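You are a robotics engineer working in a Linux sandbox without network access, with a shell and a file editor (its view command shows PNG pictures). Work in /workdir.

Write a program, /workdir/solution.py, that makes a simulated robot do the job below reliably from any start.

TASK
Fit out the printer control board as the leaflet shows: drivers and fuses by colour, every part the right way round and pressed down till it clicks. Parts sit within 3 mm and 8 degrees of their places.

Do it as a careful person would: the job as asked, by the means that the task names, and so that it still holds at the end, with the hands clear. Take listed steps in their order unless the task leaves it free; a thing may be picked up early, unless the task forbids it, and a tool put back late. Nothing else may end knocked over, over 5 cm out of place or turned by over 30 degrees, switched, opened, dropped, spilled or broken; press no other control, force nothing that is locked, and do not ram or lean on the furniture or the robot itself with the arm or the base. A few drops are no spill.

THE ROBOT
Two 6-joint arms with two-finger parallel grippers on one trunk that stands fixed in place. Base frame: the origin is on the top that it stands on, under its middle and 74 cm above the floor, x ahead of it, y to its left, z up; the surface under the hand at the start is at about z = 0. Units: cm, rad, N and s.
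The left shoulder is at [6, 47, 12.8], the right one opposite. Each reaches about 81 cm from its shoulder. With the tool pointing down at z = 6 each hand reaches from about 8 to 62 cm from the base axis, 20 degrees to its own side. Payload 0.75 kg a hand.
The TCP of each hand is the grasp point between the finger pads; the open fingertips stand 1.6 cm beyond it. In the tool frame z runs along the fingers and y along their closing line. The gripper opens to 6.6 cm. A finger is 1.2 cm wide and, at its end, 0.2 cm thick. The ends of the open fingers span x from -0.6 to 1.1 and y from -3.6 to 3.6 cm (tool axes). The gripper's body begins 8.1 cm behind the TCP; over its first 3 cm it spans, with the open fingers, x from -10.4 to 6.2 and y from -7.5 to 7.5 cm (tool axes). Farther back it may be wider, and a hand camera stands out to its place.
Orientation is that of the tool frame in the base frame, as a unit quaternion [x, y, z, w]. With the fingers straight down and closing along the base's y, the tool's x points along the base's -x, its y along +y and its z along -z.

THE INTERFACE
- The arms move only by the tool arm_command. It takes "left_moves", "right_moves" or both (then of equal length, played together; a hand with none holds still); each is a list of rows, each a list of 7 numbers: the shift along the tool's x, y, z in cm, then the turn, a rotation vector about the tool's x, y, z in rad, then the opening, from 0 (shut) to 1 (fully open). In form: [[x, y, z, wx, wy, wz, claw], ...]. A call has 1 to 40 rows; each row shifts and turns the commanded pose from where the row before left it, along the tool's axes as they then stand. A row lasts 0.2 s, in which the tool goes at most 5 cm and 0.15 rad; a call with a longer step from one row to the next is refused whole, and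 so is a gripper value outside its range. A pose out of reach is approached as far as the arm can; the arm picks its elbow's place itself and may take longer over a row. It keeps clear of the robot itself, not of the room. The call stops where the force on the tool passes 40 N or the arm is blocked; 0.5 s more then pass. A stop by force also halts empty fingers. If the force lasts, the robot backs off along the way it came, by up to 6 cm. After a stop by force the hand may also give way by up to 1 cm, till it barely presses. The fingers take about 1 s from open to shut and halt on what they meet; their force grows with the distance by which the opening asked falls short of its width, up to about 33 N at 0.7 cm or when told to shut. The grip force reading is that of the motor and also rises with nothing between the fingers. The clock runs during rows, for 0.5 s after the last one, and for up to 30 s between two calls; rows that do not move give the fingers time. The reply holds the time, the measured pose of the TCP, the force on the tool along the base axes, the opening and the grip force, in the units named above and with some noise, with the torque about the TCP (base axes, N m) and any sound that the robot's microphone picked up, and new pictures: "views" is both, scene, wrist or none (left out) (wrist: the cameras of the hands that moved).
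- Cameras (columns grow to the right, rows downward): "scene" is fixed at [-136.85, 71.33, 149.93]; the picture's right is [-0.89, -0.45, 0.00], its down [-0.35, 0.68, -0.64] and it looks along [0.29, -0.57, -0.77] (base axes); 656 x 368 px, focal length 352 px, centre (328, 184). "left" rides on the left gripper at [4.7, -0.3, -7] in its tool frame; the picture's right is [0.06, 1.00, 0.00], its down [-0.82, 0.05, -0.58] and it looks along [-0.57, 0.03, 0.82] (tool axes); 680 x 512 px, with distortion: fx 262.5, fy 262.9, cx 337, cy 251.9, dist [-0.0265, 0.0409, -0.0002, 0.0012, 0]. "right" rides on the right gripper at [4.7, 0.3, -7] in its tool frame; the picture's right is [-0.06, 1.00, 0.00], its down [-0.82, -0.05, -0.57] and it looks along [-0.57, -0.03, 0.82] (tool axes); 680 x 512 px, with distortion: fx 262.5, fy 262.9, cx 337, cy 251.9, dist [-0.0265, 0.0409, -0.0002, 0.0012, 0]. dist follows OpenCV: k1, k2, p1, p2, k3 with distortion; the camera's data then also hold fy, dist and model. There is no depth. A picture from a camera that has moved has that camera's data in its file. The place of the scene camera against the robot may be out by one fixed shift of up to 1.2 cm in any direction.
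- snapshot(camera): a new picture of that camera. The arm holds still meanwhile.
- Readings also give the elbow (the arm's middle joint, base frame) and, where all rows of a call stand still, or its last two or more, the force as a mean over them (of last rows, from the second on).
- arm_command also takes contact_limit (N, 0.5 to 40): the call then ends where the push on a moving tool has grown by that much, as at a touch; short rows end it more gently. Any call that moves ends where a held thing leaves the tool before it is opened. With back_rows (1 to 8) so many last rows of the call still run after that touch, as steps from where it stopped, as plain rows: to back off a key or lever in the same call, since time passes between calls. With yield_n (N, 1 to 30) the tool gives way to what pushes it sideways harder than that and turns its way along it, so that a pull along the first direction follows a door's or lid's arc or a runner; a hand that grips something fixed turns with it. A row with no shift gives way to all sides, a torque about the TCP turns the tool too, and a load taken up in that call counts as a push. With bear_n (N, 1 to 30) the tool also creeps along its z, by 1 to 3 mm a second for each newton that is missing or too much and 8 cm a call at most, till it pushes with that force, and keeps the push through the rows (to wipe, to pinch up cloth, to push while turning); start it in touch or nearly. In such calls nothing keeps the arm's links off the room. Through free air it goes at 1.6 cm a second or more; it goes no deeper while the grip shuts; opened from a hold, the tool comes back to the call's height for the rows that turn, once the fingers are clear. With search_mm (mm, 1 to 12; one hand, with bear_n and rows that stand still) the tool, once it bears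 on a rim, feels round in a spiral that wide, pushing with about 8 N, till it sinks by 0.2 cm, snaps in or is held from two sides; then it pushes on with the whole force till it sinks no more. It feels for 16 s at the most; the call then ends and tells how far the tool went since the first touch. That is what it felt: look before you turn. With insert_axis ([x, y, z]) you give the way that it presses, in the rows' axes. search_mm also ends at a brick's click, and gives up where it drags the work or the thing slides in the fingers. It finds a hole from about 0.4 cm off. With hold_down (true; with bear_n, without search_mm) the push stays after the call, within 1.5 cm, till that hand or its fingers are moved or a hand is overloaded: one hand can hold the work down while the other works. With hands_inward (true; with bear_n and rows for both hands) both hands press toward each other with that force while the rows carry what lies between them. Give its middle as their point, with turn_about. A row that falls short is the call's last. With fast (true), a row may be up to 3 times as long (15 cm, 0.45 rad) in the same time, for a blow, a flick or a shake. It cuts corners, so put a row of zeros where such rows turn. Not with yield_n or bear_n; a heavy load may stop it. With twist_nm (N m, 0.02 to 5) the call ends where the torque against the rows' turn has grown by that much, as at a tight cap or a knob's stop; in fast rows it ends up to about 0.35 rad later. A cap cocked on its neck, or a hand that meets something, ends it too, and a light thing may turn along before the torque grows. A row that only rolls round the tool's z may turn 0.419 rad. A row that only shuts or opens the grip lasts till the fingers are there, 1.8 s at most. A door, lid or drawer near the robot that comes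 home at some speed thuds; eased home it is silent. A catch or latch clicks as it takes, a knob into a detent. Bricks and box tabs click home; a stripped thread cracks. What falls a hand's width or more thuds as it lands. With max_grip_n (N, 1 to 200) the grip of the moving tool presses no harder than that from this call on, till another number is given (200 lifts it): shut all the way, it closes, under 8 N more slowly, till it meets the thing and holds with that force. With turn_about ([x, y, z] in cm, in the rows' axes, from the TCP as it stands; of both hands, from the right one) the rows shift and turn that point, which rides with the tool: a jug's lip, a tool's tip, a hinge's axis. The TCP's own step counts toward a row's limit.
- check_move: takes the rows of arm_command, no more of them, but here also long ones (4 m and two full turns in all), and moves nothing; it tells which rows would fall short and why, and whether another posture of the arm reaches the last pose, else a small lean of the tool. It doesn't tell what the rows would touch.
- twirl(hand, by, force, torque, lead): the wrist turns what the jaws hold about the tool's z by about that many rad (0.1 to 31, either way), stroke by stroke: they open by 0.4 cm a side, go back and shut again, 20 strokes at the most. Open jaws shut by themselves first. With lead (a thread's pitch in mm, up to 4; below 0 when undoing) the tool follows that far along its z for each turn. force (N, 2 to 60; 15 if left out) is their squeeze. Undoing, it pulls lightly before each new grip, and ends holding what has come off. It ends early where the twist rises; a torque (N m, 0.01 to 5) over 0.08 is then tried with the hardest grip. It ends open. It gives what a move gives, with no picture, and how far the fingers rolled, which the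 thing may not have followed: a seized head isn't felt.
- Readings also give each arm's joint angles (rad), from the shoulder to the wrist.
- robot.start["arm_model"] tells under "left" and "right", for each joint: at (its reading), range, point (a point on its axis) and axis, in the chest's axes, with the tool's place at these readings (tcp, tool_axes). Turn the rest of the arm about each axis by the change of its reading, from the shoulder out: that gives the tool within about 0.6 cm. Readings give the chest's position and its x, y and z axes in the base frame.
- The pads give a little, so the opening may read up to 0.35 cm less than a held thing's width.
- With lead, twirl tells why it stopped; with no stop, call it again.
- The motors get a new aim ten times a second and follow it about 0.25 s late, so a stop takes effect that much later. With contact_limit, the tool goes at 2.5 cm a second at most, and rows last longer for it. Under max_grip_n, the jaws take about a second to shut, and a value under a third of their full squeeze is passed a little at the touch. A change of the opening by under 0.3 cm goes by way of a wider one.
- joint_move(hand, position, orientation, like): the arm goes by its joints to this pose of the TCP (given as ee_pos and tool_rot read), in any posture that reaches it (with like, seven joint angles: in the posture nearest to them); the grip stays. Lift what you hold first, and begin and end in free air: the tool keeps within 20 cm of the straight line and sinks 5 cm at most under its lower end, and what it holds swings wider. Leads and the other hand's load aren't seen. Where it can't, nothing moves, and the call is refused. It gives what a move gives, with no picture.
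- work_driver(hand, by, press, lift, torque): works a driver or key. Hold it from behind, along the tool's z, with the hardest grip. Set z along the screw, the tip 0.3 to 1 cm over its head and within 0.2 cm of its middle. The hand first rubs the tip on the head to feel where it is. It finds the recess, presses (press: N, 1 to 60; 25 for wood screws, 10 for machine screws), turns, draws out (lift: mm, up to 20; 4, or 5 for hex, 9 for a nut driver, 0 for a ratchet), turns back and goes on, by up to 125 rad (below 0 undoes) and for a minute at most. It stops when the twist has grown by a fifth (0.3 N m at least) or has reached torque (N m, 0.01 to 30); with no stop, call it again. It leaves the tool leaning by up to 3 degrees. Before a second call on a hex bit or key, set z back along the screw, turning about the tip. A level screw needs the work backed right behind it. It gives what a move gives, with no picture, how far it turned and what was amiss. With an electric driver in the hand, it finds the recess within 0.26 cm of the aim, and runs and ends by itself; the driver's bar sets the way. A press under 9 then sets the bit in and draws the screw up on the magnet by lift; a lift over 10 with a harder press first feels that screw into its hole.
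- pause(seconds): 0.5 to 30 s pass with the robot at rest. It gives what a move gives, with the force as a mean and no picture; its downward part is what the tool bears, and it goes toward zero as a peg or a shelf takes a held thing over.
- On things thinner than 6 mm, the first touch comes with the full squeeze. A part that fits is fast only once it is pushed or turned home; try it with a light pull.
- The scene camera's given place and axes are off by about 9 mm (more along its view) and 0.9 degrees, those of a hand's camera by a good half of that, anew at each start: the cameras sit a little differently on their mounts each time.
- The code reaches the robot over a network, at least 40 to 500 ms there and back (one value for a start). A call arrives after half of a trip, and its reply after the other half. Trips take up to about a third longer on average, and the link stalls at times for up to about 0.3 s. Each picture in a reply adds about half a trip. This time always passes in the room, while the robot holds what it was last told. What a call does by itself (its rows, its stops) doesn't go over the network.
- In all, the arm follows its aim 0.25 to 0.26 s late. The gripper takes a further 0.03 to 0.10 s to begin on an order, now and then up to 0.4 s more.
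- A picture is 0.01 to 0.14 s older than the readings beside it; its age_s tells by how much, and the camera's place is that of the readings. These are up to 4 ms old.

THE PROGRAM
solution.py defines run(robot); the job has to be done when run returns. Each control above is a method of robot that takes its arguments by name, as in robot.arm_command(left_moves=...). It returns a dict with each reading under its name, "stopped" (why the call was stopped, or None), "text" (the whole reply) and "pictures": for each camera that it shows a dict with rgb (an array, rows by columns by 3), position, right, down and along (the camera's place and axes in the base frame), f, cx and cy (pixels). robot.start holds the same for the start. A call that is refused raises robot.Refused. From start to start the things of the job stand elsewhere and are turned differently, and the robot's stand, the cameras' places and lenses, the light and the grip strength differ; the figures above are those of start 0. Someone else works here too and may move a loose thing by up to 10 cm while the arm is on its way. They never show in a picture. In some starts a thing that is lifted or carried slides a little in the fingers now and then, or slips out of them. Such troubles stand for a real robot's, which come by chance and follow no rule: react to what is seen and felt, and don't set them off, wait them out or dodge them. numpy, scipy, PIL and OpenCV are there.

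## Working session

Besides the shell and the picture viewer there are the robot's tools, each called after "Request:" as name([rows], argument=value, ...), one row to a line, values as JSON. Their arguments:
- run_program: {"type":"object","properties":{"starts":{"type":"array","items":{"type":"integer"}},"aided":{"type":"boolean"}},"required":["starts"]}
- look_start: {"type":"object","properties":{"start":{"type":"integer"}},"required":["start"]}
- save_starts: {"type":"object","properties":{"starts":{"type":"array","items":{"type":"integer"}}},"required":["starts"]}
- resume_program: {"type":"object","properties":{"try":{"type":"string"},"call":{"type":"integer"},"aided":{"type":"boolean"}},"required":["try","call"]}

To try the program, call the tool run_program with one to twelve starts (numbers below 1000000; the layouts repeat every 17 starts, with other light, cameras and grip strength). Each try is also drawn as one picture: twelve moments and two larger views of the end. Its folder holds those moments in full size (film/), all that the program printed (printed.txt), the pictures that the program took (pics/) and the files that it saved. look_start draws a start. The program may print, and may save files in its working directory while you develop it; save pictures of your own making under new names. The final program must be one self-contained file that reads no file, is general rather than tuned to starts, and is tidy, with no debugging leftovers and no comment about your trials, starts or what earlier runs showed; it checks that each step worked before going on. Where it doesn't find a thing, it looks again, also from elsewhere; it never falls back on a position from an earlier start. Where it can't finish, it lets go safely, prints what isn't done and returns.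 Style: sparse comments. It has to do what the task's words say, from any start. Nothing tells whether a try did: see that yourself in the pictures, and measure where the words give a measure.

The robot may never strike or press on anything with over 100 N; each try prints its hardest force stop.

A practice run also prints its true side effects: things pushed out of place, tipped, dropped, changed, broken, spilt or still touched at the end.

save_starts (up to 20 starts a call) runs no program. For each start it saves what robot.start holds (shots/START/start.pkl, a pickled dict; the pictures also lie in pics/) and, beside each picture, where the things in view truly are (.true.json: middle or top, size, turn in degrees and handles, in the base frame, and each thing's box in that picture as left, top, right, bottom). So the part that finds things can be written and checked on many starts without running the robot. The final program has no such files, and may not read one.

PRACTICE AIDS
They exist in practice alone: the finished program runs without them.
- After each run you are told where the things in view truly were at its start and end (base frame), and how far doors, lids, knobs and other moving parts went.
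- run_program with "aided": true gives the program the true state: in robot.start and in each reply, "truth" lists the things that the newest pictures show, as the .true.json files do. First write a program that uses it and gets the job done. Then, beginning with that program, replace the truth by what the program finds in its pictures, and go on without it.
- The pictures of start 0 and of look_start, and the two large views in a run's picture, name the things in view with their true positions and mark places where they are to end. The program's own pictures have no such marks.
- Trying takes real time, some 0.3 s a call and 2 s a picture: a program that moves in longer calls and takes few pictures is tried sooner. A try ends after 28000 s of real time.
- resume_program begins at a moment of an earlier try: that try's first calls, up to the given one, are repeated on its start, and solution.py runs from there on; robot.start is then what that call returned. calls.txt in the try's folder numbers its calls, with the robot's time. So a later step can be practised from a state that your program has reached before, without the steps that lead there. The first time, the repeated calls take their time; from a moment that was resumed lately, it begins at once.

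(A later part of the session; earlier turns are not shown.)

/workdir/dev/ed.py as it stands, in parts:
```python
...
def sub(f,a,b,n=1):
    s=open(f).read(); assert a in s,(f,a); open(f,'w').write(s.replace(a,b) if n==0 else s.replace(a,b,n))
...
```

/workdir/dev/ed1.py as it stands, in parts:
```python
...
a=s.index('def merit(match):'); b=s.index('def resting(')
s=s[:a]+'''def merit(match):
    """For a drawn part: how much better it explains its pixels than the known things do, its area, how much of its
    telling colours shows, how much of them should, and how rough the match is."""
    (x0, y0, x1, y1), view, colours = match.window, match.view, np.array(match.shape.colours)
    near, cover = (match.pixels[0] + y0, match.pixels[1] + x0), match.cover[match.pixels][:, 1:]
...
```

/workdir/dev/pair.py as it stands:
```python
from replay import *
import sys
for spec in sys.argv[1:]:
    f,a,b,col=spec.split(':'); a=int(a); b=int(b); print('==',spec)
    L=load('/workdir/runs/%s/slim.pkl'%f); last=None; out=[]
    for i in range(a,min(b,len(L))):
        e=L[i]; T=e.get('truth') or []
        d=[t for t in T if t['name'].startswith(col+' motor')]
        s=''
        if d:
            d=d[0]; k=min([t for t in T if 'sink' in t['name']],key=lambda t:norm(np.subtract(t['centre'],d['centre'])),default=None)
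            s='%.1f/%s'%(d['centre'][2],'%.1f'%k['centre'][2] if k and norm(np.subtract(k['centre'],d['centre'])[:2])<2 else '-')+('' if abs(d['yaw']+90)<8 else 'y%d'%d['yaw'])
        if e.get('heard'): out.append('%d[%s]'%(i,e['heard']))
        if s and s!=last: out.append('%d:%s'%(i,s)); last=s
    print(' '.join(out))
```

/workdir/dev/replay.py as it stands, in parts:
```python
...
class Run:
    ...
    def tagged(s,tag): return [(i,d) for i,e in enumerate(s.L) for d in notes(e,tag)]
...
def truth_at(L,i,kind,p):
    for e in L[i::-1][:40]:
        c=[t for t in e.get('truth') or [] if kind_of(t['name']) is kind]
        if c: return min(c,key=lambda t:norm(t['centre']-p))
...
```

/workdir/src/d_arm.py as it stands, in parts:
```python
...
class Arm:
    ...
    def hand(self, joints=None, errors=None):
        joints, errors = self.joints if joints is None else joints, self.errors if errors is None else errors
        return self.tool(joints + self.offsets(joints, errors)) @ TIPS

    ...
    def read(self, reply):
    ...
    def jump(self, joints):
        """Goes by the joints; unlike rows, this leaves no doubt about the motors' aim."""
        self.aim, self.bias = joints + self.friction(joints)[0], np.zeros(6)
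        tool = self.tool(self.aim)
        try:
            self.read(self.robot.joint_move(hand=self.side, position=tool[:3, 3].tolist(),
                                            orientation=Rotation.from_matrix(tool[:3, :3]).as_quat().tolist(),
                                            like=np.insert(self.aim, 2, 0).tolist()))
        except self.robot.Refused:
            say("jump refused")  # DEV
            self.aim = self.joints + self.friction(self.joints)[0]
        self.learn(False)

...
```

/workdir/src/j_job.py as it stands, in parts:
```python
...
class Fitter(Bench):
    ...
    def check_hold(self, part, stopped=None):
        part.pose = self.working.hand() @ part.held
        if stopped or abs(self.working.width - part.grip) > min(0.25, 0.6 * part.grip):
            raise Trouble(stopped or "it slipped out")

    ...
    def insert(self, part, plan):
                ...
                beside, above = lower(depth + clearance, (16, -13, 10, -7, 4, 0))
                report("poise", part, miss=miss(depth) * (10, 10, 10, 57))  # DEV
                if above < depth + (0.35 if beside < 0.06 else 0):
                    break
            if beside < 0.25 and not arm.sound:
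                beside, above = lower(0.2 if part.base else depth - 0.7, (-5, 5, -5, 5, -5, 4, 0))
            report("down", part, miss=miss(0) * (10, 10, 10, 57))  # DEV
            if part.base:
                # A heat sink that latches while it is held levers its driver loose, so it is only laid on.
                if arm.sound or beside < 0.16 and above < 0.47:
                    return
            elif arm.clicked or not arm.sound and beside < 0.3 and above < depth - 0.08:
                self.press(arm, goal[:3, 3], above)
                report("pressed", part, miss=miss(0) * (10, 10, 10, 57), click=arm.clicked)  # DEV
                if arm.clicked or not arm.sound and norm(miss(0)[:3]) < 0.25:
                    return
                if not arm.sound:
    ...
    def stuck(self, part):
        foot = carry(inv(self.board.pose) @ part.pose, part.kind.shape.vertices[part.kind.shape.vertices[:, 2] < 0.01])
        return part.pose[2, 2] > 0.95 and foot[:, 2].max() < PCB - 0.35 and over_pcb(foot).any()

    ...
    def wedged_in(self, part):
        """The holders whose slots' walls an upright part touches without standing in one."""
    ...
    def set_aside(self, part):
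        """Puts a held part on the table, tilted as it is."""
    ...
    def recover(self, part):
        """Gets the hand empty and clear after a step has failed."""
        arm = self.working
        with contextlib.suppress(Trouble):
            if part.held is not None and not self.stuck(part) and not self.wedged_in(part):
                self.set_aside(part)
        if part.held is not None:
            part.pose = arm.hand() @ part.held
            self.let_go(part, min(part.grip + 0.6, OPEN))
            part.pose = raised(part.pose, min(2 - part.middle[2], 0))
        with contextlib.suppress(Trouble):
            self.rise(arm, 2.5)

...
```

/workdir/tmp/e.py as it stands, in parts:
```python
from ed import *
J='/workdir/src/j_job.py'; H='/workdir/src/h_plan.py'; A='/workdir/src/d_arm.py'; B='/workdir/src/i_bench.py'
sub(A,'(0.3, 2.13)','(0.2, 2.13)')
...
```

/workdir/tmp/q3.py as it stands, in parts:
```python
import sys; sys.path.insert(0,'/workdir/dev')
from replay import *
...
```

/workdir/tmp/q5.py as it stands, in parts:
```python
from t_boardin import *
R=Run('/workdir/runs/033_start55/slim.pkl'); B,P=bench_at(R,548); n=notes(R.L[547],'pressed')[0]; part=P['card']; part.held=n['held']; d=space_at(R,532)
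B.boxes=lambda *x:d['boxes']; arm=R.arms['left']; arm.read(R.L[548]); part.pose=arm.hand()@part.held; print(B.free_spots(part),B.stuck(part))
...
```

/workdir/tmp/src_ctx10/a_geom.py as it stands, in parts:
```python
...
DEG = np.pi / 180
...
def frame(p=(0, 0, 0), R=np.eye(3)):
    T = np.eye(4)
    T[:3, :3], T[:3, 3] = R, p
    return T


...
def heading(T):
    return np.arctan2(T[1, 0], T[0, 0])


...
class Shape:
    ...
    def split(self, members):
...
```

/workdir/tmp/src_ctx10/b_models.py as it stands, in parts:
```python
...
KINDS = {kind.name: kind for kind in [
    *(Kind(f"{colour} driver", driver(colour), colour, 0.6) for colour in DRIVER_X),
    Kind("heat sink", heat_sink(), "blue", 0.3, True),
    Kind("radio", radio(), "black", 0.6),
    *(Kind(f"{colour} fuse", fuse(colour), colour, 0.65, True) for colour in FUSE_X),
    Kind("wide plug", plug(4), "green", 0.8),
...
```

```bash
cd /workdir && cat > tmp/e1.py <<'E'
from ed import *
sub('/workdir/src/j_job.py','''        with contextlib.suppress(Trouble):
            if part.held is not None and not self.stuck(part) and not self.wedged_in(part):
                self.set_aside(part)
''','''        with contextlib.suppress(Trouble):
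            if part.held is not None:
                self.check_hold(part)
                if not self.stuck(part) and not self.wedged_in(part):
                    self.set_aside(part)
''')
E
./py tmp/e1.py; cat > tmp/q6.py <<'E'
import sys; sys.path.insert(0,'/workdir/dev')
from replay import *
import builtins; builtins.say=lambda *a,**k:None
f=lambda v:'['+' '.join('%.1f'%x for x in v)+']'
for d in sorted(glob.glob('/workdir/runs/03[123]*')):
    R=Run(d+'/slim.pkl'); L=R.L
    for i,n in R.tagged('home'):
        if 'sink' not in n['name']: continue
        j=max(k for k in range(i) if L[k]['call']=='joint_move'); side=L[j]['args']['hand']; a=R.arms[side]
        top=n['pose']@frame(KINDS['heat sink'].shape.hi[2]*Z)
        k=max(k for k in range(j) if L[k].get('truth')); t=truth_at(L,k,KINDS['heat sink'],top[:3,3]); dr=truth_at(L,k,KINDS[n['name'].split('the ')[1]],top[:3,3])
        if not L[i].get('heard'): continue
        s='%s %s %s n%d d%s y%d T%d|'%(d[-11:-8]+d[-2:],n['name'][17:20],side[0],i-j,f((np.array(t['centre'])-dr['centre'])*10).replace('.0',''),(t['yaw']-dr['yaw']+90)%180-90,t['tilt'])
        for k in (i-1,i):
            a.read(L[k]); s+=' '+f((a.hand()-top)[:3,3]*10)+f(L[k][side+'_force']).replace('.0','')
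        print(s, 'yaw%d'%(heading(a.hand())/DEG),'l%d'%(np.arccos(-a.hand()[2,2])/DEG),'' if L[i]['heard']=='snap' else '<<<<'+L[i]['heard'])
E
./py tmp/q6.py
```

```text
03152 red r n4 d[0 0 12] y0 T0| [-1.7 -0.3 -1.4][-2.3 -3.1 4.5] [-1.0 -0.0 -2.1][-4.7 -7.9 5.2] yaw0 l0 
03153 pur r n4 d[0 0 12] y-1 T0| [-2.1 1.0 -1.0][1.7 6 6.7] [-0.9 0.6 -0.7][-2.1 -3.7 7.6] yaw0 l12 
03154 pur r n3 d[0 0 12] y-1 T0| [-0.4 -2.5 -0.4][-4.7 -9 0.1] [0.6 0.6 -1.2][2.9 5.6 3.9] yaw-1 l1 
03155 pur l n3 d[0 0 12] y0 T0| [-1.5 -0.0 3.2][2.2 -2.2 3.4] [-2.0 0.4 -1.8][-0.7 0.5 6.5] yaw179 l2 
03155 pur l n3 d[0 0 12] y1 T0| [-0.4 0.1 3.5][1.8 -3.1 5] [0.2 0.1 -1.4][2.7 -3.3 6.6] yaw0 l2 
03155 red l n3 d[0 0 12] y1 T0| [0.3 0.4 3.3][1.4 -3.3 4.6] [-0.3 1.1 -0.7][-3.4 5.2 5.7] yaw0 l11 
03156 pur r n3 d[0 0 12] y-1 T0| [-0.7 -0.9 0.8][1.6 5.1 4.8] [-0.1 -0.8 -0.8][-2 -4.4 5.2] yaw-178 l18 
03157 red l n10 d[0 0 12] y0 T0| [0.4 -1.4 -2.0][-6.8 16.3 8] [1.1 -1.0 -2.0][0.4 -1 12.6] yaw178 l19 
03157 red r n3 d[0 0 12] y1 T0| [-0.7 -1.1 1.8][2.5 4.3 4.8] [-0.9 -0.7 -1.3][-4.6 -6.2 2] yaw0 l1 
03158 red l n3 d[0 0 12] y0 T0| [-1.0 0.7 1.8][-1.5 5.6 2.5] [-1.2 -0.1 -1.7][-5.5 11.1 2.8] yaw179 l1 
03160 yel l n4 d[0 0 12] y0 T0| [-0.2 1.0 -0.5][-6.3 15 0.2] [0.1 0.8 -1.5][-4.6 10.9 3.4] yaw0 l2 
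03162 red r n3 d[0 0 12] y0 T0| [0.4 -1.0 1.2][-1.4 -1.8 1.9] [0.3 -0.8 -1.0][-4.9 -7.8 2] yaw0 l1 
03247 pur r n5 d[0 0 12] y0 T0| [-1.4 0.5 -0.5][-5.1 -16 5.3] [-0.3 0.3 -0.0][-4.4 -11.3 8.4] yaw-178 l13 
03250 pur l n5 d[0 0 12] y0 T0| [-0.6 -0.4 -1.7][-0.2 1.3 4.8] [-0.8 -0.3 -2.3][-1 2.2 8] yaw179 l3 
03251 pur r n4 d[0 0 12] y0 T0| [-0.3 -0.2 -0.3][-1.9 -2.7 4.5] [-0.4 -0.6 -1.1][-5.5 -8.7 4.7] yaw0 l1 
03253 pur l n3 d[0 0 12] y0 T0| [-0.5 0.8 2.6][-1.1 0.7 4.3] [0.6 1.1 -1.6][-2.1 4.6 4.1] yaw179 l2 
03254 pur r n5 d[0 0 12] y0 T0| [0.5 -0.4 -1.7][-2.5 -5.5 2.6] [0.5 -0.3 -2.3][0.4 0.2 7.5] yaw-1 l2 
03255 pur l n3 d[0 0 12] y1 T0| [0.4 0.7 3.1][0.2 -1.4 3] [-0.2 1.7 -1.7][-3 4.1 5.6] yaw-179 l2 
03352 pur l n4 d[0 0 12] y0 T0| [0.3 0.2 0.6][-0.8 2.6 5.1] [0.4 0.1 -0.3][0 1.8 9.1] yaw-89 l0 
03352 red r n3 d[0 0 12] y0 T0| [-2.7 -0.3 1.5][0.9 3.4 4.2] [-0.7 0.6 0.4][-3.6 -10.1 3.7] yaw-134 l15 
03352 yel l n3 d[0 0 12] y0 T0| [-0.3 1.2 2.0][-0.9 1.3 2.9] [-0.2 1.2 -0.6][-5.7 14.8 3.4] yaw0 l13 
03352 pin r n3 d[0 0 12] y0 T0| [-0.6 -0.9 2.2][1.5 2.2 3.7] [-0.2 -1.4 -1.8][-2.6 -6.3 4.2] yaw-179 l1 
03352 yel r n3 d[0 0 12] y0 T0| [-1.6 -0.5 1.0][-0.8 -2.1 2.2] [-1.4 -0.3 -0.7][-5 -8.7 3.4] yaw0 l2 
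03353 pur l n4 d[0 0 12] y-1 T0| [0.3 -0.7 -1.0][-0.9 1.8 2.6] [0.1 -0.6 -1.9][-0.5 -1.3 5.5] yaw179 l1 
03353 red l n3 d[0 0 12] y0 T0| [0.6 1.3 1.9][-2.2 4.7 2.6] [0.4 1.2 -1.5][-3.9 12.7 1.1] yaw-179 l1 
03353 pur l n3 d[0 0 12] y0 T0| [-1.4 0.3 2.2][0.6 -0.3 4.9] [-0.2 0.1 -1.7][2 -3.7 5.6] yaw0 l0 
03353 yel r n4 d[0 0 12] y0 T0| [-0.6 -0.9 -0.9][-4.8 -8.2 2.1] [0.5 0.3 -2.1][-0.5 -0.6 6] yaw0 l1 <<<<snap, pop
03353 yel r n4 d[0 0 12] y0 T0| [-0.4 0.6 -1.2][1.8 4 5] [-0.5 0.6 -2.0][-3.4 -7.7 3.5] yaw-179 l1 
03353 pin l n3 d[0 0 12] y0 T0| [0.4 1.6 1.0][-4.9 12.8 1.1] [0.1 -0.9 -0.2][-5.2 17.7 1.8] yaw0 l11 
03354 pur r n4 d[0 0 12] y0 T0| [0.3 0.4 -0.7][2.5 4.1 5.4] [0.3 0.6 -1.9][-1.8 -4.3 5.8] yaw0 l0 
03354 red r n3 d[0 0 12] y0 T0| [0.1 -1.4 2.1][0.7 -0.1 2.1] [-0.5 0.3 -1.3][-5.9 -10 2.1] yaw0 l1 
03355 pur l n5 d[0 0 12] y0 T0| [0.3 -0.2 -1.0][-0.1 -1.3 4.8] [0.2 -0.0 -1.8][-0.7 2.1 8.3] yaw0 l2 
03355 red l n4 d[0 0 12] y0 T0| [0.3 -0.4 0.1][-0.3 0.6 3.5] [0.5 -0.7 -1.6][-7.7 12.6 1.5] yaw-179 l2 
03355 pur l n4 d[0 0 12] y0 T0| [-0.5 0.4 -0.6][0.8 -1.9 5.1] [-0.6 0.5 -1.3][-3 5 6.3] yaw0 l3 
03355 yel r n3 d[0 0 12] y0 T0| [-0.6 -0.9 2.5][1.4 3.8 4.4] [0.4 0.1 -0.9][2.7 5.8 8.4] yaw0 l1 
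03355 pin r n3 d[0 0 12] y0 T0| [-1.6 0.1 1.4][2 1.3 2.9] [-1.3 -0.8 -1.4][-5 -9.3 2.3] yaw0 l2 
03356 pur r n4 d[0 0 12] y0 T0| [-0.7 -1.4 -1.6][-3 -6.2 3.8] [1.0 -0.5 -1.8][4.4 11.7 9.7] yaw-177 l17 
03356 red r n3 d[0 0 12] y0 T0| [-0.7 -0.6 0.3][-4.1 -9.6 0.3] [0.2 -0.2 -0.1][-5.8 -12.3 1.8] yaw-178 l16 
03356 yel r n3 d[0 0 12] y1 T0| [-0.9 -2.2 -0.4][-6 -9.7 0.9] [0.1 -0.2 -0.9][-1.2 -1.1 3.3] yaw2 l0 
03356 red l n3 d[0 0 12] y0 T0| [-1.6 0.2 2.3][0.2 -0.2 4.1] [-0.4 -0.3 0.2][-1.8 3.9 7.1] yaw92 l15 
03357 pur r n3 d[0 0 12] y-1 T0| [-0.9 -0.3 1.8][2.9 4.4 4.8] [-1.2 0.0 -0.3][-1.4 -1.3 5.3] yaw0 l11 
03357 red r n4 d[0 0 12] y0 T0| [-0.2 -0.3 -0.8][-2.5 -3.7 4.5] [0.2 -0.3 -1.3][0.5 -0.9 7.4] yaw0 l3 
03357 yel r n3 d[0 0 12] y0 T0| [-0.6 -0.1 2.5][2.4 2.1 5.3] [-0.4 0.0 -1.5][-1.9 -4.7 3.1] yaw-179 l3 
03357 pin r n3 d[0 0 12] y0 T0| [-0.5 -0.3 2.1][1.9 2.9 5.5] [-0.1 -0.8 -2.0][-3.2 -3.6 2.3] yaw-179 l1 
03357 yel r n3 d[0 0 12] y0 T0| [-1.3 -0.4 1.9][1.7 3 4.4] [-1.2 -0.5 -1.4][0.4 0.1 5.9] yaw-179 l2 
03358 pur l n3 d[0 0 12] y0 T0| [-0.1 1.2 1.5][-2.3 4.6 2.6] [-0.3 1.2 -0.8][-2.8 10 4.2] yaw0 l13 
03358 red l n3 d[0 0 12] y0 T0| [-0.0 0.4 2.5][-0.4 0.4 3.8] [-0.6 0.5 -1.5][-1.8 3.2 5.3] yaw-179 l1 
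03358 yel r n3 d[0 0 12] y0 T0| [-1.2 -0.3 1.4][-0.4 -0.1 2.9] [-1.4 0.4 -0.6][-2.2 -4.8 4.3] yaw0 l4 
03359 pur r n3 d[0 0 12] y0 T0| [-0.6 -0.9 1.0][1.6 3 4.2] [-0.5 -1.0 -1.9][-7 -17.5 0.9] yaw179 l3 
03359 red r n3 d[0 0 12] y0 T0| [0.3 -1.0 0.9][-2 -4 2.8] [0.0 -1.0 -1.1][-3 -6.7 4.6] yaw0 l0 
03359 pur l n4 d[0 0 12] y-1 T0| [-0.1 0.8 -0.6][-2 4.5 4.1] [-0.2 0.6 -1.3][-0.8 1.8 6.6] yaw135 l0 
03359 yel r n3 d[0 0 12] y0 T0| [-1.6 -1.0 2.2][-1.9 -2.3 4.2] [-0.4 0.1 -0.1][-3 -6.4 4.9] yaw0 l2 <<<<snap, pop
03359 yel r n3 d[0 0 12] y-1 T0| [-0.1 -0.7 1.0][-1 -1.8 2.6] [-0.0 -0.9 0.0][-7.1 -12.5 4.8] yaw0 l2 
03359 pin r n3 d[0 0 12] y0 T0| [-0.4 -0.1 1.1][-1.3 -2.4 4] [-0.4 -0.5 -0.2][-2.6 -5 4.9] yaw179 l0 
03360 pur r n4 d[0 0 12] y0 T0| [0.0 0.0 1.2][-1.8 -6.1 2.6] [0.0 -0.3 -1.6][-3.1 -7.3 1.8] yaw-179 l3 
03360 red l n5 d[0 0 12] y0 T0| [-0.6 -0.5 -1.0][-0.9 1.8 4.1] [-0.6 -0.8 -1.9][0.7 -2 7.2] yaw-179 l2 
03360 pur l n3 d[0 0 12] y0 T0| [0.3 0.4 1.7][0.8 -2.2 3.3] [-0.3 0.7 -0.9][-2 3.4 1.6] yaw1 l1 
03360 yel l n4 d[0 0 12] y0 T0| [0.7 -1.8 -0.0][-0.8 1.8 3.6] [0.5 -1.4 -1.3][0.1 0.5 4.7] yaw1 l1 
```

```bash
cd /workdir && cat > tmp/q7.py <<'E'
import glob,re
for f in sorted(glob.glob('/workdir/runs/02[1-9]*/out.txt')+glob.glob('/workdir/runs/030*/out.txt')):
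    L=open(f).read().split('\n')
    for k,l in enumerate(L):
        if 'heard pop' in l:
            n=l.split()[0]; prev=[x for x in L[:k] if not 'heard' in x][-1]; same=[x.split()[-1] for x in L[k-3:k+4] if x.startswith(n+' heard')]
            nxt=[x for x in L[k:] if not 'heard' in x][0]
            print(f[14:25],n,same,'|',prev[:60],'|',nxt[:70])
E
./py tmp/q7.py
```

```text
022_start21 145 ['snap', 'pop'] | 144 poise sink purple driver miss [0.1 0.6 4.0 0.1] | 145 down sink purple driver miss [0.4 0.1 1.0 -0.2]
022_start21 215 ['snap', 'pop'] | 214 poise sink yellow driver miss [0.4 -0.5 3.1 0.1] | 215 poise sink yellow driver miss [0.6 -0.0 5.1 0.0]
022_start21 221 ['pop'] | 220 pressed sink yellow driver miss [0.0 -0.2 1.0 -0.2] clic | 221 STOP stopped in row 2 (left hand): the force on the tool passed it
022_start23 170 ['pop'] | 169 pressed sink yellow driver miss [0.5 -0.0 -0.8 0.4] clic | 174 exam sink yellow driver fit 1.78 a 0.96 d [-0.1 0.6 0.1] 0 lead 4.
022_start27 226 ['snap', 'pop'] | 225 poise sink red driver miss [-0.1 -0.5 3.5 0.0] | 226 down sink red driver miss [-0.3 -0.3 -0.9 0.1]
026_start35 180 ['pop'] | 178 pressed sink purple driver miss [-0.7 0.2 -0.0 -0.1] cli | 183 exam sink purple driver fit 1.42 a 0.99 d [0.7 -0.0 -0.0] 1 lead 3
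026_start35 241 ['pop'] | 240 pressed sink purple driver miss [0.2 0.2 2.6 -0.0] click | 241 TROUBLE heat sink of the purple driver it did not go in
026_start35 279 ['pop'] | 278 grip red driver miss 0.07 width -0.06 off [-0.1 -0.3 -0. | 279 STOP stopped in row 4 (left hand): the held thing left the tool; t
026_start35 430 ['snap', 'pop'] | 429 press 17 3.51 [0.5 -1.3] [-1.0 -1.2 17.6] False | 430 press 23 5.33 [-0.1 0.2] [0.0 2.8 17.1] False
026_start36 271 ['snap', 'pop'] | 270 down sink yellow driver miss [-0.1 0.1 -3.6 -0.3] | 271 press 11 4.52 [0.0 -0.5] [-1.6 8.5 3.3] False
026_start36 348 ['pop'] | 347 grip sink yellow driver miss 0.09 width -0.04 off [-0.1  | 348 held sink yellow driver fit 1.11 a 0.85 d [0.0 0.0 -0.3] 0 err [6.
026_start36 369 ['pop'] | 366 pre sink red driver fit 0.85 a 0.84 d [0.4 0.7 1.0] 0 er | 369 grip sink red driver miss 0.06 width -0.09 off [0.1 -0.4 -1.5]
026_start36 370 ['pop'] | 369 grip sink red driver miss 0.06 width -0.09 off [0.1 -0.4 | 370 held sink red driver fit 0.90 a 0.96 d [-0.1 -0.0 -0.7] 0 err [6.8
026_start36 398 ['pop'] | 397 grip pink driver miss 0.03 width -0.11 off [0.1 -0.0 0.4 | 398 held pink driver fit 1.54 a 0.88 d [-0.1 0.2 -0.6] 0 err [6.2 0.8 
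026_start36 535 ['pop'] | 534 pressed sink pink driver miss [-0.6 0.1 -0.1 -0.2] click | 539 exam sink pink driver fit 1.42 a 0.98 d [-0.6 0.3 1.3] 1 lead 2.41
026_start36 772 ['pop'] | 769 TROUBLE red fuse out of reach | 779 exam red fuse fit 2.54 a 0.98 d [5.2 -2.9 -16.9] 35 lead 2.91 B 2.
026_start36 888 ['pop'] | 887 grip sink red driver miss 0.06 width -0.04 off [-0.2 0.2 | 888 held sink red driver fit 1.06 a 0.84 d [0.1 0.3 0.5] 0 err [7.0 2.
026_start38 159 ['snap', 'pop'] | 158 down sink purple driver miss [0.4 -0.2 -3.5 -0.2] | 159 press 11 4.01 [-1.1 -0.4] [3.6 -5.8 6.6] False
026_start39 330 ['pop'] | 329 pressed sink purple driver miss [-0.4 0.6 0.3 -0.0] clic | 334 exam sink purple driver fit 1.12 a 0.98 d [0.3 -0.1 -0.0] 1 lead 2
026_start40 205 ['snap', 'pop'] | 204 down sink yellow driver miss [-0.6 -0.5 -3.3 0.0] | 205 press 11 3.34 [0.4 0.9] [4.0 5.5 5.1] False
026_start40 396 ['snap', 'pop'] | 395 down sink pink driver miss [-0.1 -0.4 -1.7 -0.2] | 396 press 11 2.16 [0.4 0.4] [10.2 -20.1 13.0] False
026_start42 250 ['snap', 'pop'] | 249 down sink red driver miss [-0.2 0.3 -3.6 -0.1] | 250 press 11 3.77 [-0.4 -0.5] [-0.1 -0.5 7.1] False
027_start38 27 ['pop'] | 26 grip  [32.1 4.0 2.0] 0 [32.1 4.0 3.1] 0 90.00 hand [-0.8  | 27 lift pop [32.0 4.1 4.5] 0 [32.0 4.1 5.5] 0 90.00 hand [-2.1 1.0 23.
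028_start38 26 ['pop'] | 25 around  [32.1 4.0 2.0] 0 [32.1 4.0 3.1] 0 90.00 hand [-0. | 26 grip pop [32.1 4.0 2.0] 0 [32.1 4.0 3.1] 0 90.00 hand [0.4 -0.7 -1.
029_start38 1 ['snap', 'pop'] | 0 start  [32.1 4.0 2.0] 0 [32.0 4.0 3.4] 1 90.00 hand [-0.7  | 1 press 11 3.83 [-0.9 -0.3] [-1.7 2.2 4.2] False
030_start45 199 ['snap', 'pop'] | 193 check sink purple driver fit 1.34 a 0.97 d [0.6 -0.2 -0. | 199 press 11 1.02 [1.5 0.2] [-5.8 -11.5 8.0] False
030_start45 362 ['snap', 'pop'] | 356 check sink yellow driver fit 1.65 a 0.91 d [0.5 0.1 0.1] | 362 press 11 1.46 [0.3 -0.4] [1.3 -2.7 10.6] False
030_start45 377 ['pop'] | 376 pry 18 [4.6 1.6 0.3] [-14.9 2.9 4.7] | 385 exam yellow driver fit 0.75 a 0.97 d [0.1 0.4 2.8] 0 lead 5.56 B 3
030_start45 417 ['pop'] | 415 pressed yellow driver miss [0.0 0.5 0.2 -0.0] click True | 420 exam yellow driver fit 0.73 a 0.98 d [0.2 -0.4 0.8] 1 lead 4.80 B 
030_start45 494 ['pop'] | 493 poise sink pink driver miss [-1.3 -1.2 -6.6 -0.3] | 494 poise sink pink driver miss [-1.1 -2.2 -4.3 -0.0]
030_start45 514 ['pop'] | 513 poise sink pink driver miss [-1.3 -1.1 -7.5 -0.0] | 514 poise sink pink driver miss [-1.5 -2.3 -6.0 0.1]
030_start45 582 ['pop'] | 581 grip sink pink driver miss 0.13 width -0.01 off [0.3 1.1 | 590 exam pink driver fit 0.55 a 0.98 d [-0.3 1.2 0.5] 1 lead 2.83 B 2.
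030_start45 641 ['pop'] | 640 down sink pink driver miss [-1.0 2.5 -9.6 -0.4] | 644 held sink pink driver fit 1.62 a 0.93 d [-0.1 -0.0 -0.1] 0 err [4.
030_start45 661 ['snap', 'pop'] | 656 pre sink yellow driver fit 1.24 a 0.91 d [-0.4 0.0 0.2]  | 661 grip sink yellow driver miss 0.23 width -0.04 off [-1.5 -1.0 -1.5]
030_start46 219 ['snap', 'pop'] | 213 check sink purple driver fit 1.25 a 0.94 d [0.0 -0.2 0.5 | 219 press 11 2.29 [1.7 0.1] [1.5 3.4 9.9] False
030_start46 236 ['pop'] | 235 pry 18 [4.5 -1.2 0.6] [-14.9 -2.4 5.9] | 244 exam purple driver fit 1.05 a 0.97 d [0.9 -0.0 0.7] 1 lead 4.79 B 
030_start48 300 ['snap', 'pop'] | 294 check sink yellow driver fit 0.93 a 0.88 d [0.1 -0.3 0.7 | 300 press 11 1.85 [0.0 0.4] [-0.5 -2.3 8.6] False
030_start48 447 ['snap', 'pop'] | 441 check sink pink driver fit 1.85 a 0.97 d [0.7 -0.1 -0.1] | 447 press 11 1.77 [1.1 -0.7] [1.8 -2.8 9.9] False
030_start48 465 ['pop'] | 464 pry 18 [3.6 0.1 0.3] [-17.3 -1.3 5.1] | 465 pry 24 [70.5 -31.3 2.7] [-4.5 -5.5 0.6]
030_start48 589 ['pop'] | 588 grip sink pink driver miss 0.06 width -0.04 off [0.9 -0. | 589 held sink pink driver fit 1.27 a 0.96 d [1.3 -0.1 -0.1] 0 err [-3.
```

```bash
cd /workdir && for r in 027 028 029; do echo == $r; grep -v "exam\|holder\| pre \|poise" runs/${r}_start38/out.txt | cut -c1-150 | tail -32; done
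```

```text
== 027
0 start  [32.1 4.0 2.0] 0 [32.0 4.0 3.4] 1 90.00 hand [-0.7 -0.1 8.9] F [-5.4 10.0 0.1] w 1.82
1 open  [32.1 4.0 2.0] 0 [32.1 4.0 3.2] 0 90.00 hand [-0.9 0.1 9.0] F [-4.0 6.4 -0.6] w 3.05
2 rise  [32.1 4.0 2.0] 0 [32.1 4.0 3.2] 0 90.00 hand [-1.7 0.2 33.4] F [0.5 0.1 -7.7] w 3.05
5 above  [32.1 4.0 2.0] 0 [32.1 4.0 3.2] 0 90.00 hand [-0.6 -0.4 22.1] F [1.6 -2.4 5.1] w 0.01
6 guide  [32.1 4.0 2.0] 0 [32.1 4.0 3.2] 0 90.00 hand [-2.0 -0.2 17.8] F [3.8 -5.1 4.7] w 0.01
7 push1  [32.1 4.0 2.0] 0 [32.1 4.0 3.2] 0 90.00 hand [-2.7 -0.6 17.8] F [-0.7 -0.3 -1.1] w 0.01
8 push2  [32.1 4.0 2.0] 0 [32.1 4.0 3.2] 0 90.00 hand [-2.8 -0.6 17.8] F [2.3 -4.1 2.1] w 0.01
9 heard snap
9 push4 snap [32.1 4.0 2.0] 0 [32.1 4.0 3.1] 0 90.00 hand [-2.9 0.0 15.8] F [0.1 -0.5 0.8] w 0.01
10 push6  [32.1 4.0 2.0] 0 [32.1 4.0 3.1] 0 90.00 hand [-3.1 0.3 15.6] F [2.7 -3.4 7.4] w 0.01
11 push8  [32.1 4.0 2.0] 0 [32.1 4.0 3.1] 0 90.00 hand [-3.1 0.2 15.6] F [-4.1 6.4 7.3] w 0.01
12 push11  [32.1 4.0 2.0] 0 [32.1 4.0 3.1] 1 90.00 hand [-3.0 0.0 15.6] F [3.5 -6.4 16.4] w 0.01
13 shake11  [32.1 4.0 2.0] 0 [32.1 4.0 3.1] 0 90.00 hand [-3.1 0.2 15.6] F [-4.6 7.0 9.1] w 0.01
14 shake5  [32.1 4.0 2.0] 0 [32.1 4.0 3.1] 0 90.00 hand [-3.0 -0.0 15.6] F [1.4 -3.5 7.9] w 0.01
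15 shake2  [32.1 4.0 2.0] 0 [32.1 4.0 3.1] 0 90.00 hand [-3.0 -0.0 15.6] F [-1.1 1.1 2.1] w 0.01
16 shake17  [32.1 4.0 2.0] 0 [32.1 4.0 3.1] 1 90.00 hand [-2.8 0.2 15.5] F [0.3 -1.2 17.7] w 0.01
17 shake2  [32.1 4.0 2.0] 0 [32.1 4.0 3.1] 0 90.00 hand [-2.9 -0.2 15.6] F [-0.9 0.2 2.6] w 0.01
18 rise  [32.1 4.0 2.0] 0 [32.1 4.0 3.1] 0 90.00 hand [-3.9 0.2 33.8] F [1.2 -0.3 -8.1] w 0.01
25 around  [32.1 4.0 2.0] 0 [32.1 4.0 3.1] 0 90.00 hand [-0.7 0.1 -0.5] F [-9.6 14.3 -1.3] w 3.10
26 grip  [32.1 4.0 2.0] 0 [32.1 4.0 3.1] 0 90.00 hand [-0.8 -0.3 -0.6] F [8.2 -13.7 0.3] w 1.88
27 heard pop
27 lift pop [32.0 4.1 4.5] 0 [32.0 4.1 5.5] 0 90.00 hand [-2.1 1.0 23.6] F [0.5 0.0 -7.1] w 1.88
30 hover purple driver board [0.8 0.5 0.8]
34 down purple driver miss [-1.5 1.3 -0.5 0.0]
35 press 11 1.32 [0.4 -0.7] [6.3 -7.1 11.6] False
36 press 17 1.43 [0.3 -0.6] [-0.2 1.4 18.2] False
37 press 23 1.61 [0.1 -0.6] [4.1 -5.5 22.2] False
38 press 29 1.70 [0.2 -0.8] [0.3 -1.0 26.6] False
38 pressed purple driver miss [-1.4 0.5 1.2 -0.1] click False
38 insert  [32.1 4.0 2.0] 0 [32.1 4.0 3.0] 0 -90.00 hand [2.7 -0.2 -1.5] F [0.3 -1.0 26.6] w 1.88
40 let go  [32.1 4.0 2.0] 0 [32.1 4.0 3.1] 0 -90.00 hand [2.1 0.1 -1.0] F [-3.7 3.8 -1.8] w 3.05
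41 rise  [32.1 4.0 2.0] 0 [32.1 4.0 3.1] 0 -90.00 hand [1.7 1.5 29.0] F [1.0 -1.0 -7.5] w 3.05
== 028
0 start  [32.1 4.0 2.0] 0 [32.0 4.0 3.4] 1 90.00 hand [-0.7 -0.1 8.9] F [-5.4 10.0 0.1] w 1.82
1 open  [32.1 4.0 2.0] 0 [32.1 4.0 3.2] 0 90.00 hand [-0.9 0.1 9.0] F [-4.0 6.4 -0.6] w 3.05
2 rise  [32.1 4.0 2.0] 0 [32.1 4.0 3.2] 0 90.00 hand [-1.5 0.3 33.6] F [0.4 0.2 -7.6] w 3.05
5 above  [32.1 4.0 2.0] 0 [32.1 4.0 3.2] 0 90.00 hand [0.5 -0.8 22.7] F [2.0 -2.7 4.7] w 0.01
6 guide  [32.1 4.0 2.0] 0 [32.1 4.0 3.2] 0 90.00 hand [-0.8 0.2 18.9] F [-1.9 4.6 2.1] w 0.01
7 push1  [32.1 4.0 2.0] 0 [32.1 4.0 3.2] 0 90.00 hand [-1.4 -0.1 18.8] F [1.3 -1.1 -1.0] w 0.01
8 push2  [32.1 4.0 2.0] 0 [32.1 4.0 3.2] 0 90.00 hand [-1.3 -0.1 18.8] F [0.3 1.0 -0.1] w 0.01
9 push4  [32.1 4.0 2.0] 0 [32.1 4.0 3.2] 0 90.00 hand [-1.4 -0.2 18.0] F [-0.8 0.7 1.7] w 0.01
10 push6  [32.1 4.0 2.0] 0 [32.1 4.0 3.2] 1 90.00 hand [-1.4 1.1 16.8] F [3.2 -5.8 4.6] w 0.01
11 heard snap
11 push8 snap [32.1 4.0 2.0] 0 [32.1 4.0 3.1] 0 90.00 hand [-1.6 1.4 15.7] F [-5.5 8.4 5.7] w 0.01
12 push11  [32.1 4.0 2.0] 0 [32.1 4.0 3.1] 0 90.00 hand [-1.7 1.2 15.7] F [-3.8 5.8 10.4] w 0.01
13 shake11  [32.1 4.0 2.0] 0 [32.1 4.0 3.1] 0 90.00 hand [-1.6 1.2 15.7] F [4.8 -7.0 16.0] w 0.01
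14 shake5  [32.1 4.0 2.0] 0 [32.1 4.0 3.1] 0 90.00 hand [-1.7 1.1 15.7] F [-1.3 0.6 6.5] w 0.01
15 shake2  [32.1 4.0 2.0] 0 [32.1 4.0 3.1] 0 90.00 hand [-1.7 1.0 15.8] F [-3.3 5.4 0.4] w 0.01
16 shake17  [32.1 4.0 2.0] 0 [32.1 4.0 3.1] 0 90.00 hand [-1.6 1.1 15.7] F [2.4 -3.6 20.3] w 0.01
17 shake2  [32.1 4.0 2.0] 0 [32.1 4.0 3.1] 0 90.00 hand [-1.6 0.9 15.8] F [-3.1 4.7 0.6] w 0.01
18 rise  [32.1 4.0 2.0] 0 [32.1 4.0 3.1] 0 90.00 hand [-2.3 0.9 34.1] F [1.4 -1.1 -8.0] w 0.01
25 around  [32.1 4.0 2.0] 0 [32.1 4.0 3.1] 0 90.00 hand [-0.1 -0.5 -1.9] F [-8.8 13.6 -0.6] w 3.10
26 heard pop
26 grip pop [32.1 4.0 2.0] 0 [32.1 4.0 3.1] 0 90.00 hand [0.4 -0.7 -1.9] F [3.6 -6.3 0.3] w 1.86
27 lift  [32.0 4.1 4.5] 0 [32.0 4.1 5.5] 0 90.00 hand [-1.2 0.4 22.6] F [0.3 0.4 -6.9] w 1.86
30 hover purple driver board [0.8 0.5 0.9]
35 down purple driver miss [-0.1 1.0 -3.6 0.0]
36 press 11 5.15 [1.3 -0.8] [0.5 0.0 7.6] False
37 press 17 5.32 [0.9 -0.6] [-4.9 7.9 16.6] False
38 press 23 5.41 [0.7 -0.6] [0.3 -0.4 23.0] False
39 press 29 5.53 [0.8 -0.9] [1.8 -3.9 27.3] False
39 pressed purple driver miss [0.7 0.2 1.9 -0.1] click False
39 insert  [32.1 4.0 2.0] 0 [32.1 4.0 3.0] 0 90.00 hand [0.4 -0.4 -2.9] F [1.8 -3.9 27.3] w 1.86
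41 let go  [32.1 4.0 2.0] 0 [32.1 4.0 3.1] 0 90.00 hand [-0.0 -0.4 -2.5] F [-2.1 4.9 -1.2] w 3.05
42 rise  [32.1 4.0 2.0] 0 [32.1 4.0 3.1] 0 90.00 hand [-1.0 -0.8 26.6] F [1.8 -1.0 -7.6] w 3.05
== 029
0 done purple driver
0 done red driver
0 done yellow driver
0 done pink driver
0 start  [32.1 4.0 2.0] 0 [32.0 4.0 3.4] 1 90.00 hand [-0.7 -0.1 8.9] F [-5.4 10.0 0.1] w 1.82
1 heard snap
1 heard pop
1 press 11 3.83 [-0.9 -0.3] [-1.7 2.2 4.2] False
1 press snap, pop [32.1 4.0 2.0] 1 [32.1 4.1 3.1] 1 90.00 hand [0.1 0.2 5.0] F [-1.7 2.2 4.2] w 1.82
3 check sink purple driver fit 1.75 a 0.97 d [0.3 0.0 0.0] 2 err [2.0 -2.1 0.1] T0 y-180
3 done sink purple driver
3 back  [32.1 4.0 2.0] 0 [32.1 4.0 3.1] 0 90.00 hand [-1.0 1.5 30.5] F [0.7 -0.8 -7.3] w 3.05
3 AGAIN purple driver
10 grip sink purple driver miss 0.06 width -0.06 off [-0.7 0.2 -0.2]
11 pry 4 [0.9 -0.2 0.2] [-3.8 0.1 3.8]
12 pry 7 [0.9 -0.5 0.3] [-10.7 7.2 2.0]
13 pry 10 [1.1 -0.7 0.5] [-13.5 6.2 1.8]
14 pry 14 [1.1 -1.1 0.7] [-18.6 10.1 0.8]
15 pry 18 [2.1 -1.7 0.8] [-20.2 3.1 3.8]
16 STOP stopped in row 4 (left hand): the arm was blocked; the commanded pose is now the measured  [-4.2 9.0 -0.7]
17 pry 24 [3.4 -0.5 1.0] [4.8 -9.7 0.1]
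```

```bash
cd /workdir && awk '$1>=268 && $1<=300' runs/033_start58/out.txt | grep -v "poise\|holder" | cut -c1-170; ./py dev/pair.py 033_start58:250:305:red; sed -n '/def driver/,/^KINDS/p' src/b_models.py | head -60; grep -n "heat sink" src/b_models.py
```

```text
268 exam red driver fit 0.95 a 0.63 d [10.6 -2.3 -9.5] 113 lead 0.04 B 1.59 at [35.1 -0.5 0.2] t0 err [1.6 -2.8 -4.2] T0 y2
268 exam red driver fit 1.90 a 0.89 d [-1.0 0.5 3.1] 2 lead 1.52 B 2.89 at [35.0 -0.4 0.5] t0 err [0.5 -2.3 -1.0] T0 y1
268 plan red driver right 3.95 tip [-0.1 0.0 7.4] dir [-0.1 0.0 -1.0] w 2.03 3.13
271 pre red driver fit 0.30 a 0.47 d [-0.2 -0.2 0.2] 1 err [0.3 -2.5 -0.9] T0 y-0
273 grip red driver miss 0.14 width -0.08 off [-0.0 -0.0 1.5]
274 held red driver fit -1.44 a 0.07 d [-0.7 -1.3 -0.8] 0 err [-0.5 -4.2 -0.7] T0 y-0
277 held red driver fit -0.20 a 0.10 d [-0.3 -0.0 -0.3] 0 err [0.1 -3.7 -1.9] T0 y-0
277 hover red driver board [0.1 -0.6 -1.2]
280 down red driver miss [0.3 -0.9 -1.0 -0.1]
281 press 11 2.20 [0.6 0.3] [3.0 5.3 10.9] False
282 press 17 2.61 [0.7 0.2] [2.4 2.3 17.7] False
283 press 23 3.02 [0.7 0.3] [-0.5 0.3 20.2] False
284 press 29 4.82 [0.5 0.7] [-0.3 -0.5 26.8] False
284 pressed red driver miss [0.8 -0.2 3.8 -0.3] click False
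285 TROUBLE red driver it did not go in
295 exam red driver fit 0.40 a 0.17 d [2.8 2.6 -0.3] 31 lead 0.22 B 0.68 at [35.0 -8.6 0.4] t30 err [3.3 -2.0 -2.3] T0 y-3
== 033_start58:250:305:red
250:0.5/1.6y-119 252:0.7/1.8y-119 253:0.6/1.6y-115 274:2.8/3.9y-115 275:4.7/5.8 276:4.6/5.7 277:3.9/4.9 278:3.0/4.1 279:2.9/4.0 280:2.2/3.3 281:2.0/3.1 284:2.1/3.1 285:3.3/4.4 286:2.6/3.6 287:2.5/3.6 288:1.7/2.7 289:0.8/1.9 291:0.6/1.6
def driver(colour):
    pins = [block(x, y, 0.07, 0.07, 0, 0.59, "gold") for x in (-0.635, 0.635) for y in np.linspace(-0.89, 0.89, 8)]
    heads = [block(x, 0, 0.256, 2.03, 0.59, 0.855, paint + " head") for x, paint in ((-0.635, "white"), (0.635, colour))]
    card = block(0, 0, 1.54, 2.03, 0.855, 0.985, colour) + top_mark(-0.585, 0, 0.37, 2.03, 0.985, "white")
    return pins + heads + [card, block(0, 0, 0.57, 0.57, 0.985, 1.06, "black"),
                           block(0, -0.79, 0.22, 0.22, 0.985, 1.06, "metal")]


def heat_sink():
    fins = [block(0.3 * k, 0, 0.108, 1.36, 0.59, 1.6, "blue" if abs(k) == 3 else "blue fin") for k in range(-3, 4)]
    lips = [block(x, 0, 0.17, 1.36, 0, 0.3, "blue") for x in (-0.87, 0.87)]
    return fins + lips + [block(0, 0, 1.91, 1.36, 0.3, 0.59, "blue base"), top_mark(0, 0, 1.57, 1.36, 0, "mirror")]


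def radio():
    card = block(0, 0, 2.58, 1.57, 0.82, 0.97, "black") + top_mark(0.95, 0, 0.5, 1.3, 0.97, "copper")
    can = block(-0.37, 0, 1.69, 1.28, 0.97, 1.46, "mirror can") + top_mark(-0.37, 0, 1.69, 1.28, 1.46, "tin")
    return [block(0, 0, 1, 0.5, 0, 0.82, "mirror"), card, can]


def fuse(colour):
    body = rounded(0, 0, 0.48, 1.88, 0.63, 1.86, colour, 0.03)
    for y, w, d in ((0, 0.32, 0.7), (-0.7, 0.16, 0.16), (0.7, 0.16, 0.16)):
        body += top_mark(0, y, w, d, 1.86, "metal label")
    return [body] + [block(0, y, 0.08, 0.47, 0, 0.63, "metal") for y in (-0.463, 0.463)]


def plug(poles):
    body = rounded(0, 0, 0.757 * poles, 1.29, 0.8, 2.27, "green", 0.03)
    for x in 0.765 * (np.arange(poles) - (poles - 1) / 2):
        body += top_mark(x, 0.143, 0.43, 0.49, 2.27, "hole") + front_mark(x, 1.52, 0.39, 0.39, -0.655, "metal")
    return [body, block(0, 0, 0.757 * poles - 0.24, 0.74, 0, 0.8, "green foot")]


def relay():
    blades = [block(x, y, 0.08, 0.36, 0, 0.72, "metal") for x in (-0.36, 0.36) for y in (-0.453, 0.453)]
    return blades + [rounded(0, 0, 1.54, 1.99, 0.72, 2.89, "orange", 0.04)]


def stick():
    body = rounded(0, 0, 1.66, 0.81, 1.27, 4.47, "teal", 0.08) + front_mark(0, 3.55, 0.83, 0.83, -0.405, "white")
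    return [body, block(0, 0, 1.2, 0.45, 0, 1.27, "metal")]


def card():
    head = block(0, 0, 2.36, 0.2, 1.2, 3.19, "black") + front_mark(0, 2.29, 2.06, 1.53, -0.1, "white")
    return [head, block(0, 0, 2.36, 0.2, 0, 1.2, "black foot")]


class Kind:
    """A sort of part; `depth` is how far it goes in, and a reversible one may go in either way round."""

    def __init__(self, name, solids, colour, depth, reversible=False):
        self.name, self.shape, self.colour, self.depth = name, Shape(solids), colour, depth
        self.telling = [colour] + {"radio": ["tin"], "card": ["white"]}.get(name, ["white"] * ("driver" in name))
        self.tint = 5 if colour == "brown" else 3 * (name.split()[-1] in ("driver", "plug", "radio"))
        self.good_fit = {"black": 0.6, "green": 2.0}.get(colour, 1.0)
        self.marked_in_front = name.split()[-1] in ("plug", "stick", "card")
        self.turns = [frame(R=rot(turn * Z)) for turn in (0, np.pi)[:1 + reversible]]
        lo, hi = max(self.shape.boxes, key=lambda box: norm(box[1] - box[0]))
140:    Kind("heat sink", heat_sink(), "blue", 0.3, True),
149:RIVALS = {"brown fuse": "relay", "red fuse": "red driver", "blue fuse": "heat sink", "narrow plug": "wide plug", "radio": "card"}
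```

```bash
cd /workdir && ./py dev/pair.py 033_start52:67:128:red 033_start54:86:120:pink 033_start56:206:237:red 033_start57:117:172:pink 033_start60:46:96:red; for s in "52 67 128" "54 86 120" "57 117 150" "60 46 75"; do set -- $s; awk -v a=$2 -v b=$3 '$1>=a && $1<=b' runs/033_start$1/out.txt | grep -E "plan|grip|press|down|home|held" | cut -c1-130; echo; done
```

```text
== 033_start52:67:128:red
67:0.8/-y68 72:0.9/-y68 73:3.5/-y67 74:4.9/- 75:5.0/- 76:3.9/- 77:3.7/- 78:3.6/- 79:3.4/- 80:3.2/- 81:2.7/- 82:2.3/- 86:3.8/- 87:2.7/- 89:1.6/- 90:1.0/- 91:0.9/- 92:0.6/- 102:3.0/- 103:4.6/- 105:3.7/- 106:3.1/- 107:2.9/- 110:2.3/- 111:2.1/- 116:2.2/- 124:2.1/- 125[snap] 125:2.0/-
== 033_start54:86:120:pink
86:0.6/-y103 93:0.7/-y101 94:3.2/-y101 95:4.7/- 97:3.7/- 98:3.0/- 101:2.8/- 102:2.2/- 103:2.1/- 108:2.0/- 117[snap]
== 033_start56:206:237:red
206:0.6/-y74 212:2.8/-y74 213:4.7/- 215:3.7/- 216:3.3/- 217:2.9/- 218:2.7/- 219:2.2/- 220:2.0/- 234[snap]
== 033_start57:117:172:pink
117:0.8/-y-122 124:0.9/-y-122 125:3.3/-y-122 126:4.4/- 128:3.6/- 129:3.0/- 130:2.9/- 131:2.8/- 132:2.7/- 133:2.2/- 138:3.9/- 139:2.0/- 141:1.1/- 142:0.6/- 156:3.0/- 157:4.6/- 159:3.6/- 160:3.0/- 163:2.9/- 164:2.1/- 165[snap] 165:2.0/-
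== 033_start60:46:96:red
46:1.2/-y136 52:3.7/-y136 53:4.7/- 55:3.6/- 56:2.9/- 58:2.8/- 59:2.7/- 60:2.2/- 61:2.0/- 65:3.6/- 66:2.5/- 68:1.5/- 69:0.8/- 70:0.7/- 71:0.6/- 83:3.1/- 84:4.2/- 86:3.6/- 87:3.1/- 89:2.8/- 90:2.1/- 91[snap] 91:2.0/-
67 plan red driver left 3.97 tip [0.0 -0.0 7.7] dir [0.0 -0.1 -1.0] w 1.54 2.64
72 grip red driver miss 0.05 width 0.06 off [0.3 0.9 -0.8]
73 held red driver fit 0.87 a 0.72 d [2.5 1.1 -1.6] 0 err [-0.1 -3.0 -3.4] T56 y2
76 held red driver fit 0.61 a 0.86 d [-0.4 -0.3 -0.7] 0 err [-4.6 -4.1 -4.1] T28 y0
81 down red driver miss [-0.4 0.3 -1.3 -0.1]
82 press 11 4.00 [0.8 -2.2] [-4.1 7.2 9.1] False
83 press 17 4.10 [0.8 -2.2] [2.1 -2.1 20.8] False
84 press 23 4.16 [0.8 -2.1] [1.0 -0.4 26.8] False
85 press 29 4.19 [0.9 -2.1] [-1.5 4.1 28.7] False
85 pressed red driver miss [0.5 -1.8 2.9 -0.1] click False
96 plan red driver left 3.06 tip [0.0 0.0 7.1] dir [0.0 0.0 -1.0] w 1.54 2.64
101 grip red driver miss 0.14 width -0.06 off [0.4 -0.3 -2.1]
102 held red driver fit 1.53 a 0.93 d [0.4 0.2 -0.5] 0 err [-3.5 -0.6 0.1] T0 y1
105 held red driver fit 0.91 a 0.92 d [-0.2 -0.0 0.7] 0 err [-3.3 -1.0 0.5] T1 y1
110 down red driver miss [-0.4 0.3 -1.9 0.0]
111 press 11 2.11 [-0.2 -0.2] [4.9 -11.9 12.5] False
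112 press 17 2.12 [-0.1 -0.3] [1.1 -2.7 18.5] False
113 press 23 2.05 [-0.1 -0.2] [4.5 -10.3 24.8] False
114 press 29 2.12 [-0.1 -0.2] [-2.9 5.5 23.6] False
114 pressed red driver miss [-0.4 0.1 0.2 0.1] click False
125 press 11 0.98 [-0.3 0.1] [3.8 -7.9 13.3] True
125 home red driver click True off [0.3 0.8 -2.2]
128 plan yellow driver left 3.27 tip [0.0 0.0 7.1] dir [0.0 0.0 -1.0] w 1.54 2.64

86 plan pink driver right 3.43 tip [0.0 0.0 7.1] dir [0.0 0.0 -1.0] w 1.54 2.64
93 grip pink driver miss 0.08 width -0.04 off [-0.7 -0.2 -0.4]
94 held pink driver fit 1.31 a 0.90 d [-0.5 -0.2 0.8] 0 err [6.8 -2.9 -1.6] T1 y1
97 held pink driver fit 0.37 a 0.94 d [-0.3 -0.0 0.6] 0 err [5.0 -2.8 0.4] T1 y-0
102 down pink driver miss [0.4 0.3 -1.0 -0.0]
103 press 11 0.92 [-0.1 -0.3] [1.1 0.9 10.2] False
104 press 17 0.97 [-0.2 -0.3] [3.6 5.5 17.9] False
105 press 23 0.99 [-0.2 -0.3] [3.6 4.7 18.6] False
106 press 29 0.99 [-0.2 -0.2] [2.7 2.3 26.1] False
106 pressed pink driver miss [0.2 0.1 -0.0 0.0] click False
117 press 11 0.21 [-0.0 -0.0] [1.2 2.3 11.3] True
117 home pink driver click True off [-0.5 -0.3 -0.5]
120 plan sink purple driver right 2.22 tip [0.0 -0.0 5.4] dir [0.0 0.0 -1.0] w 1.91 3.01

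117 plan pink driver right 5.05 tip [-3.4 0.0 6.8] dir [-0.4 0.0 -0.9] w 2.03 3.13
124 grip pink driver miss 0.11 width -0.06 off [-0.6 0.1 -1.1]
125 held pink driver fit 1.70 a 0.86 d [-0.0 -0.1 1.4] 0 err [0.2 3.5 1.5] T24 y1
128 held pink driver fit 1.77 a 0.91 d [-0.0 -0.6 0.3] 0 err [0.4 2.3 0.4] T0 y0
133 down pink driver miss [0.3 0.5 -2.7 0.2]
134 press 11 0.11 [0.0 0.1] [0.1 -0.7 8.4] False
135 press 17 0.12 [0.0 0.1] [3.3 1.8 14.1] False
136 press 23 0.13 [0.0 0.2] [2.7 3.0 20.1] False
137 press 29 0.13 [0.1 0.2] [2.5 4.2 24.1] False
137 pressed pink driver miss [0.3 0.7 -2.5 -0.4] click False
149 plan pink driver right 3.26 tip [0.0 0.0 7.1] dir [0.0 0.0 -1.0] w 1.54 2.64

46 plan red driver left 3.12 tip [0.0 0.0 7.1] dir [0.0 0.0 -1.0] w 1.54 2.64
51 grip red driver miss 0.15 width -0.02 off [-1.6 0.1 0.4]
52 held red driver fit 1.23 a 0.94 d [-0.2 -0.3 -0.2] 0 err [0.4 1.7 0.2] T0 y1
55 held red driver fit 0.54 a 0.86 d [0.1 -0.1 -0.1] 0 err [1.8 1.6 -0.4] T1 y1
60 down red driver miss [0.6 2.9 -2.6 0.4]
61 press 11 2.69 [0.7 0.3] [-3.6 9.6 6.3] False
62 press 17 4.43 [0.8 0.1] [3.8 -9.2 17.0] False
63 press 23 4.62 [0.8 0.1] [3.2 -6.3 23.4] False
64 press 29 4.84 [0.8 -0.1] [4.8 -10.5 29.8] False
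64 pressed red driver miss [1.3 2.9 2.2 0.5] click False
75 plan red driver left 3.15 tip [0.0 0.0 7.1] dir [0.0 0.0 -1.0] w 1.54 2.64
```

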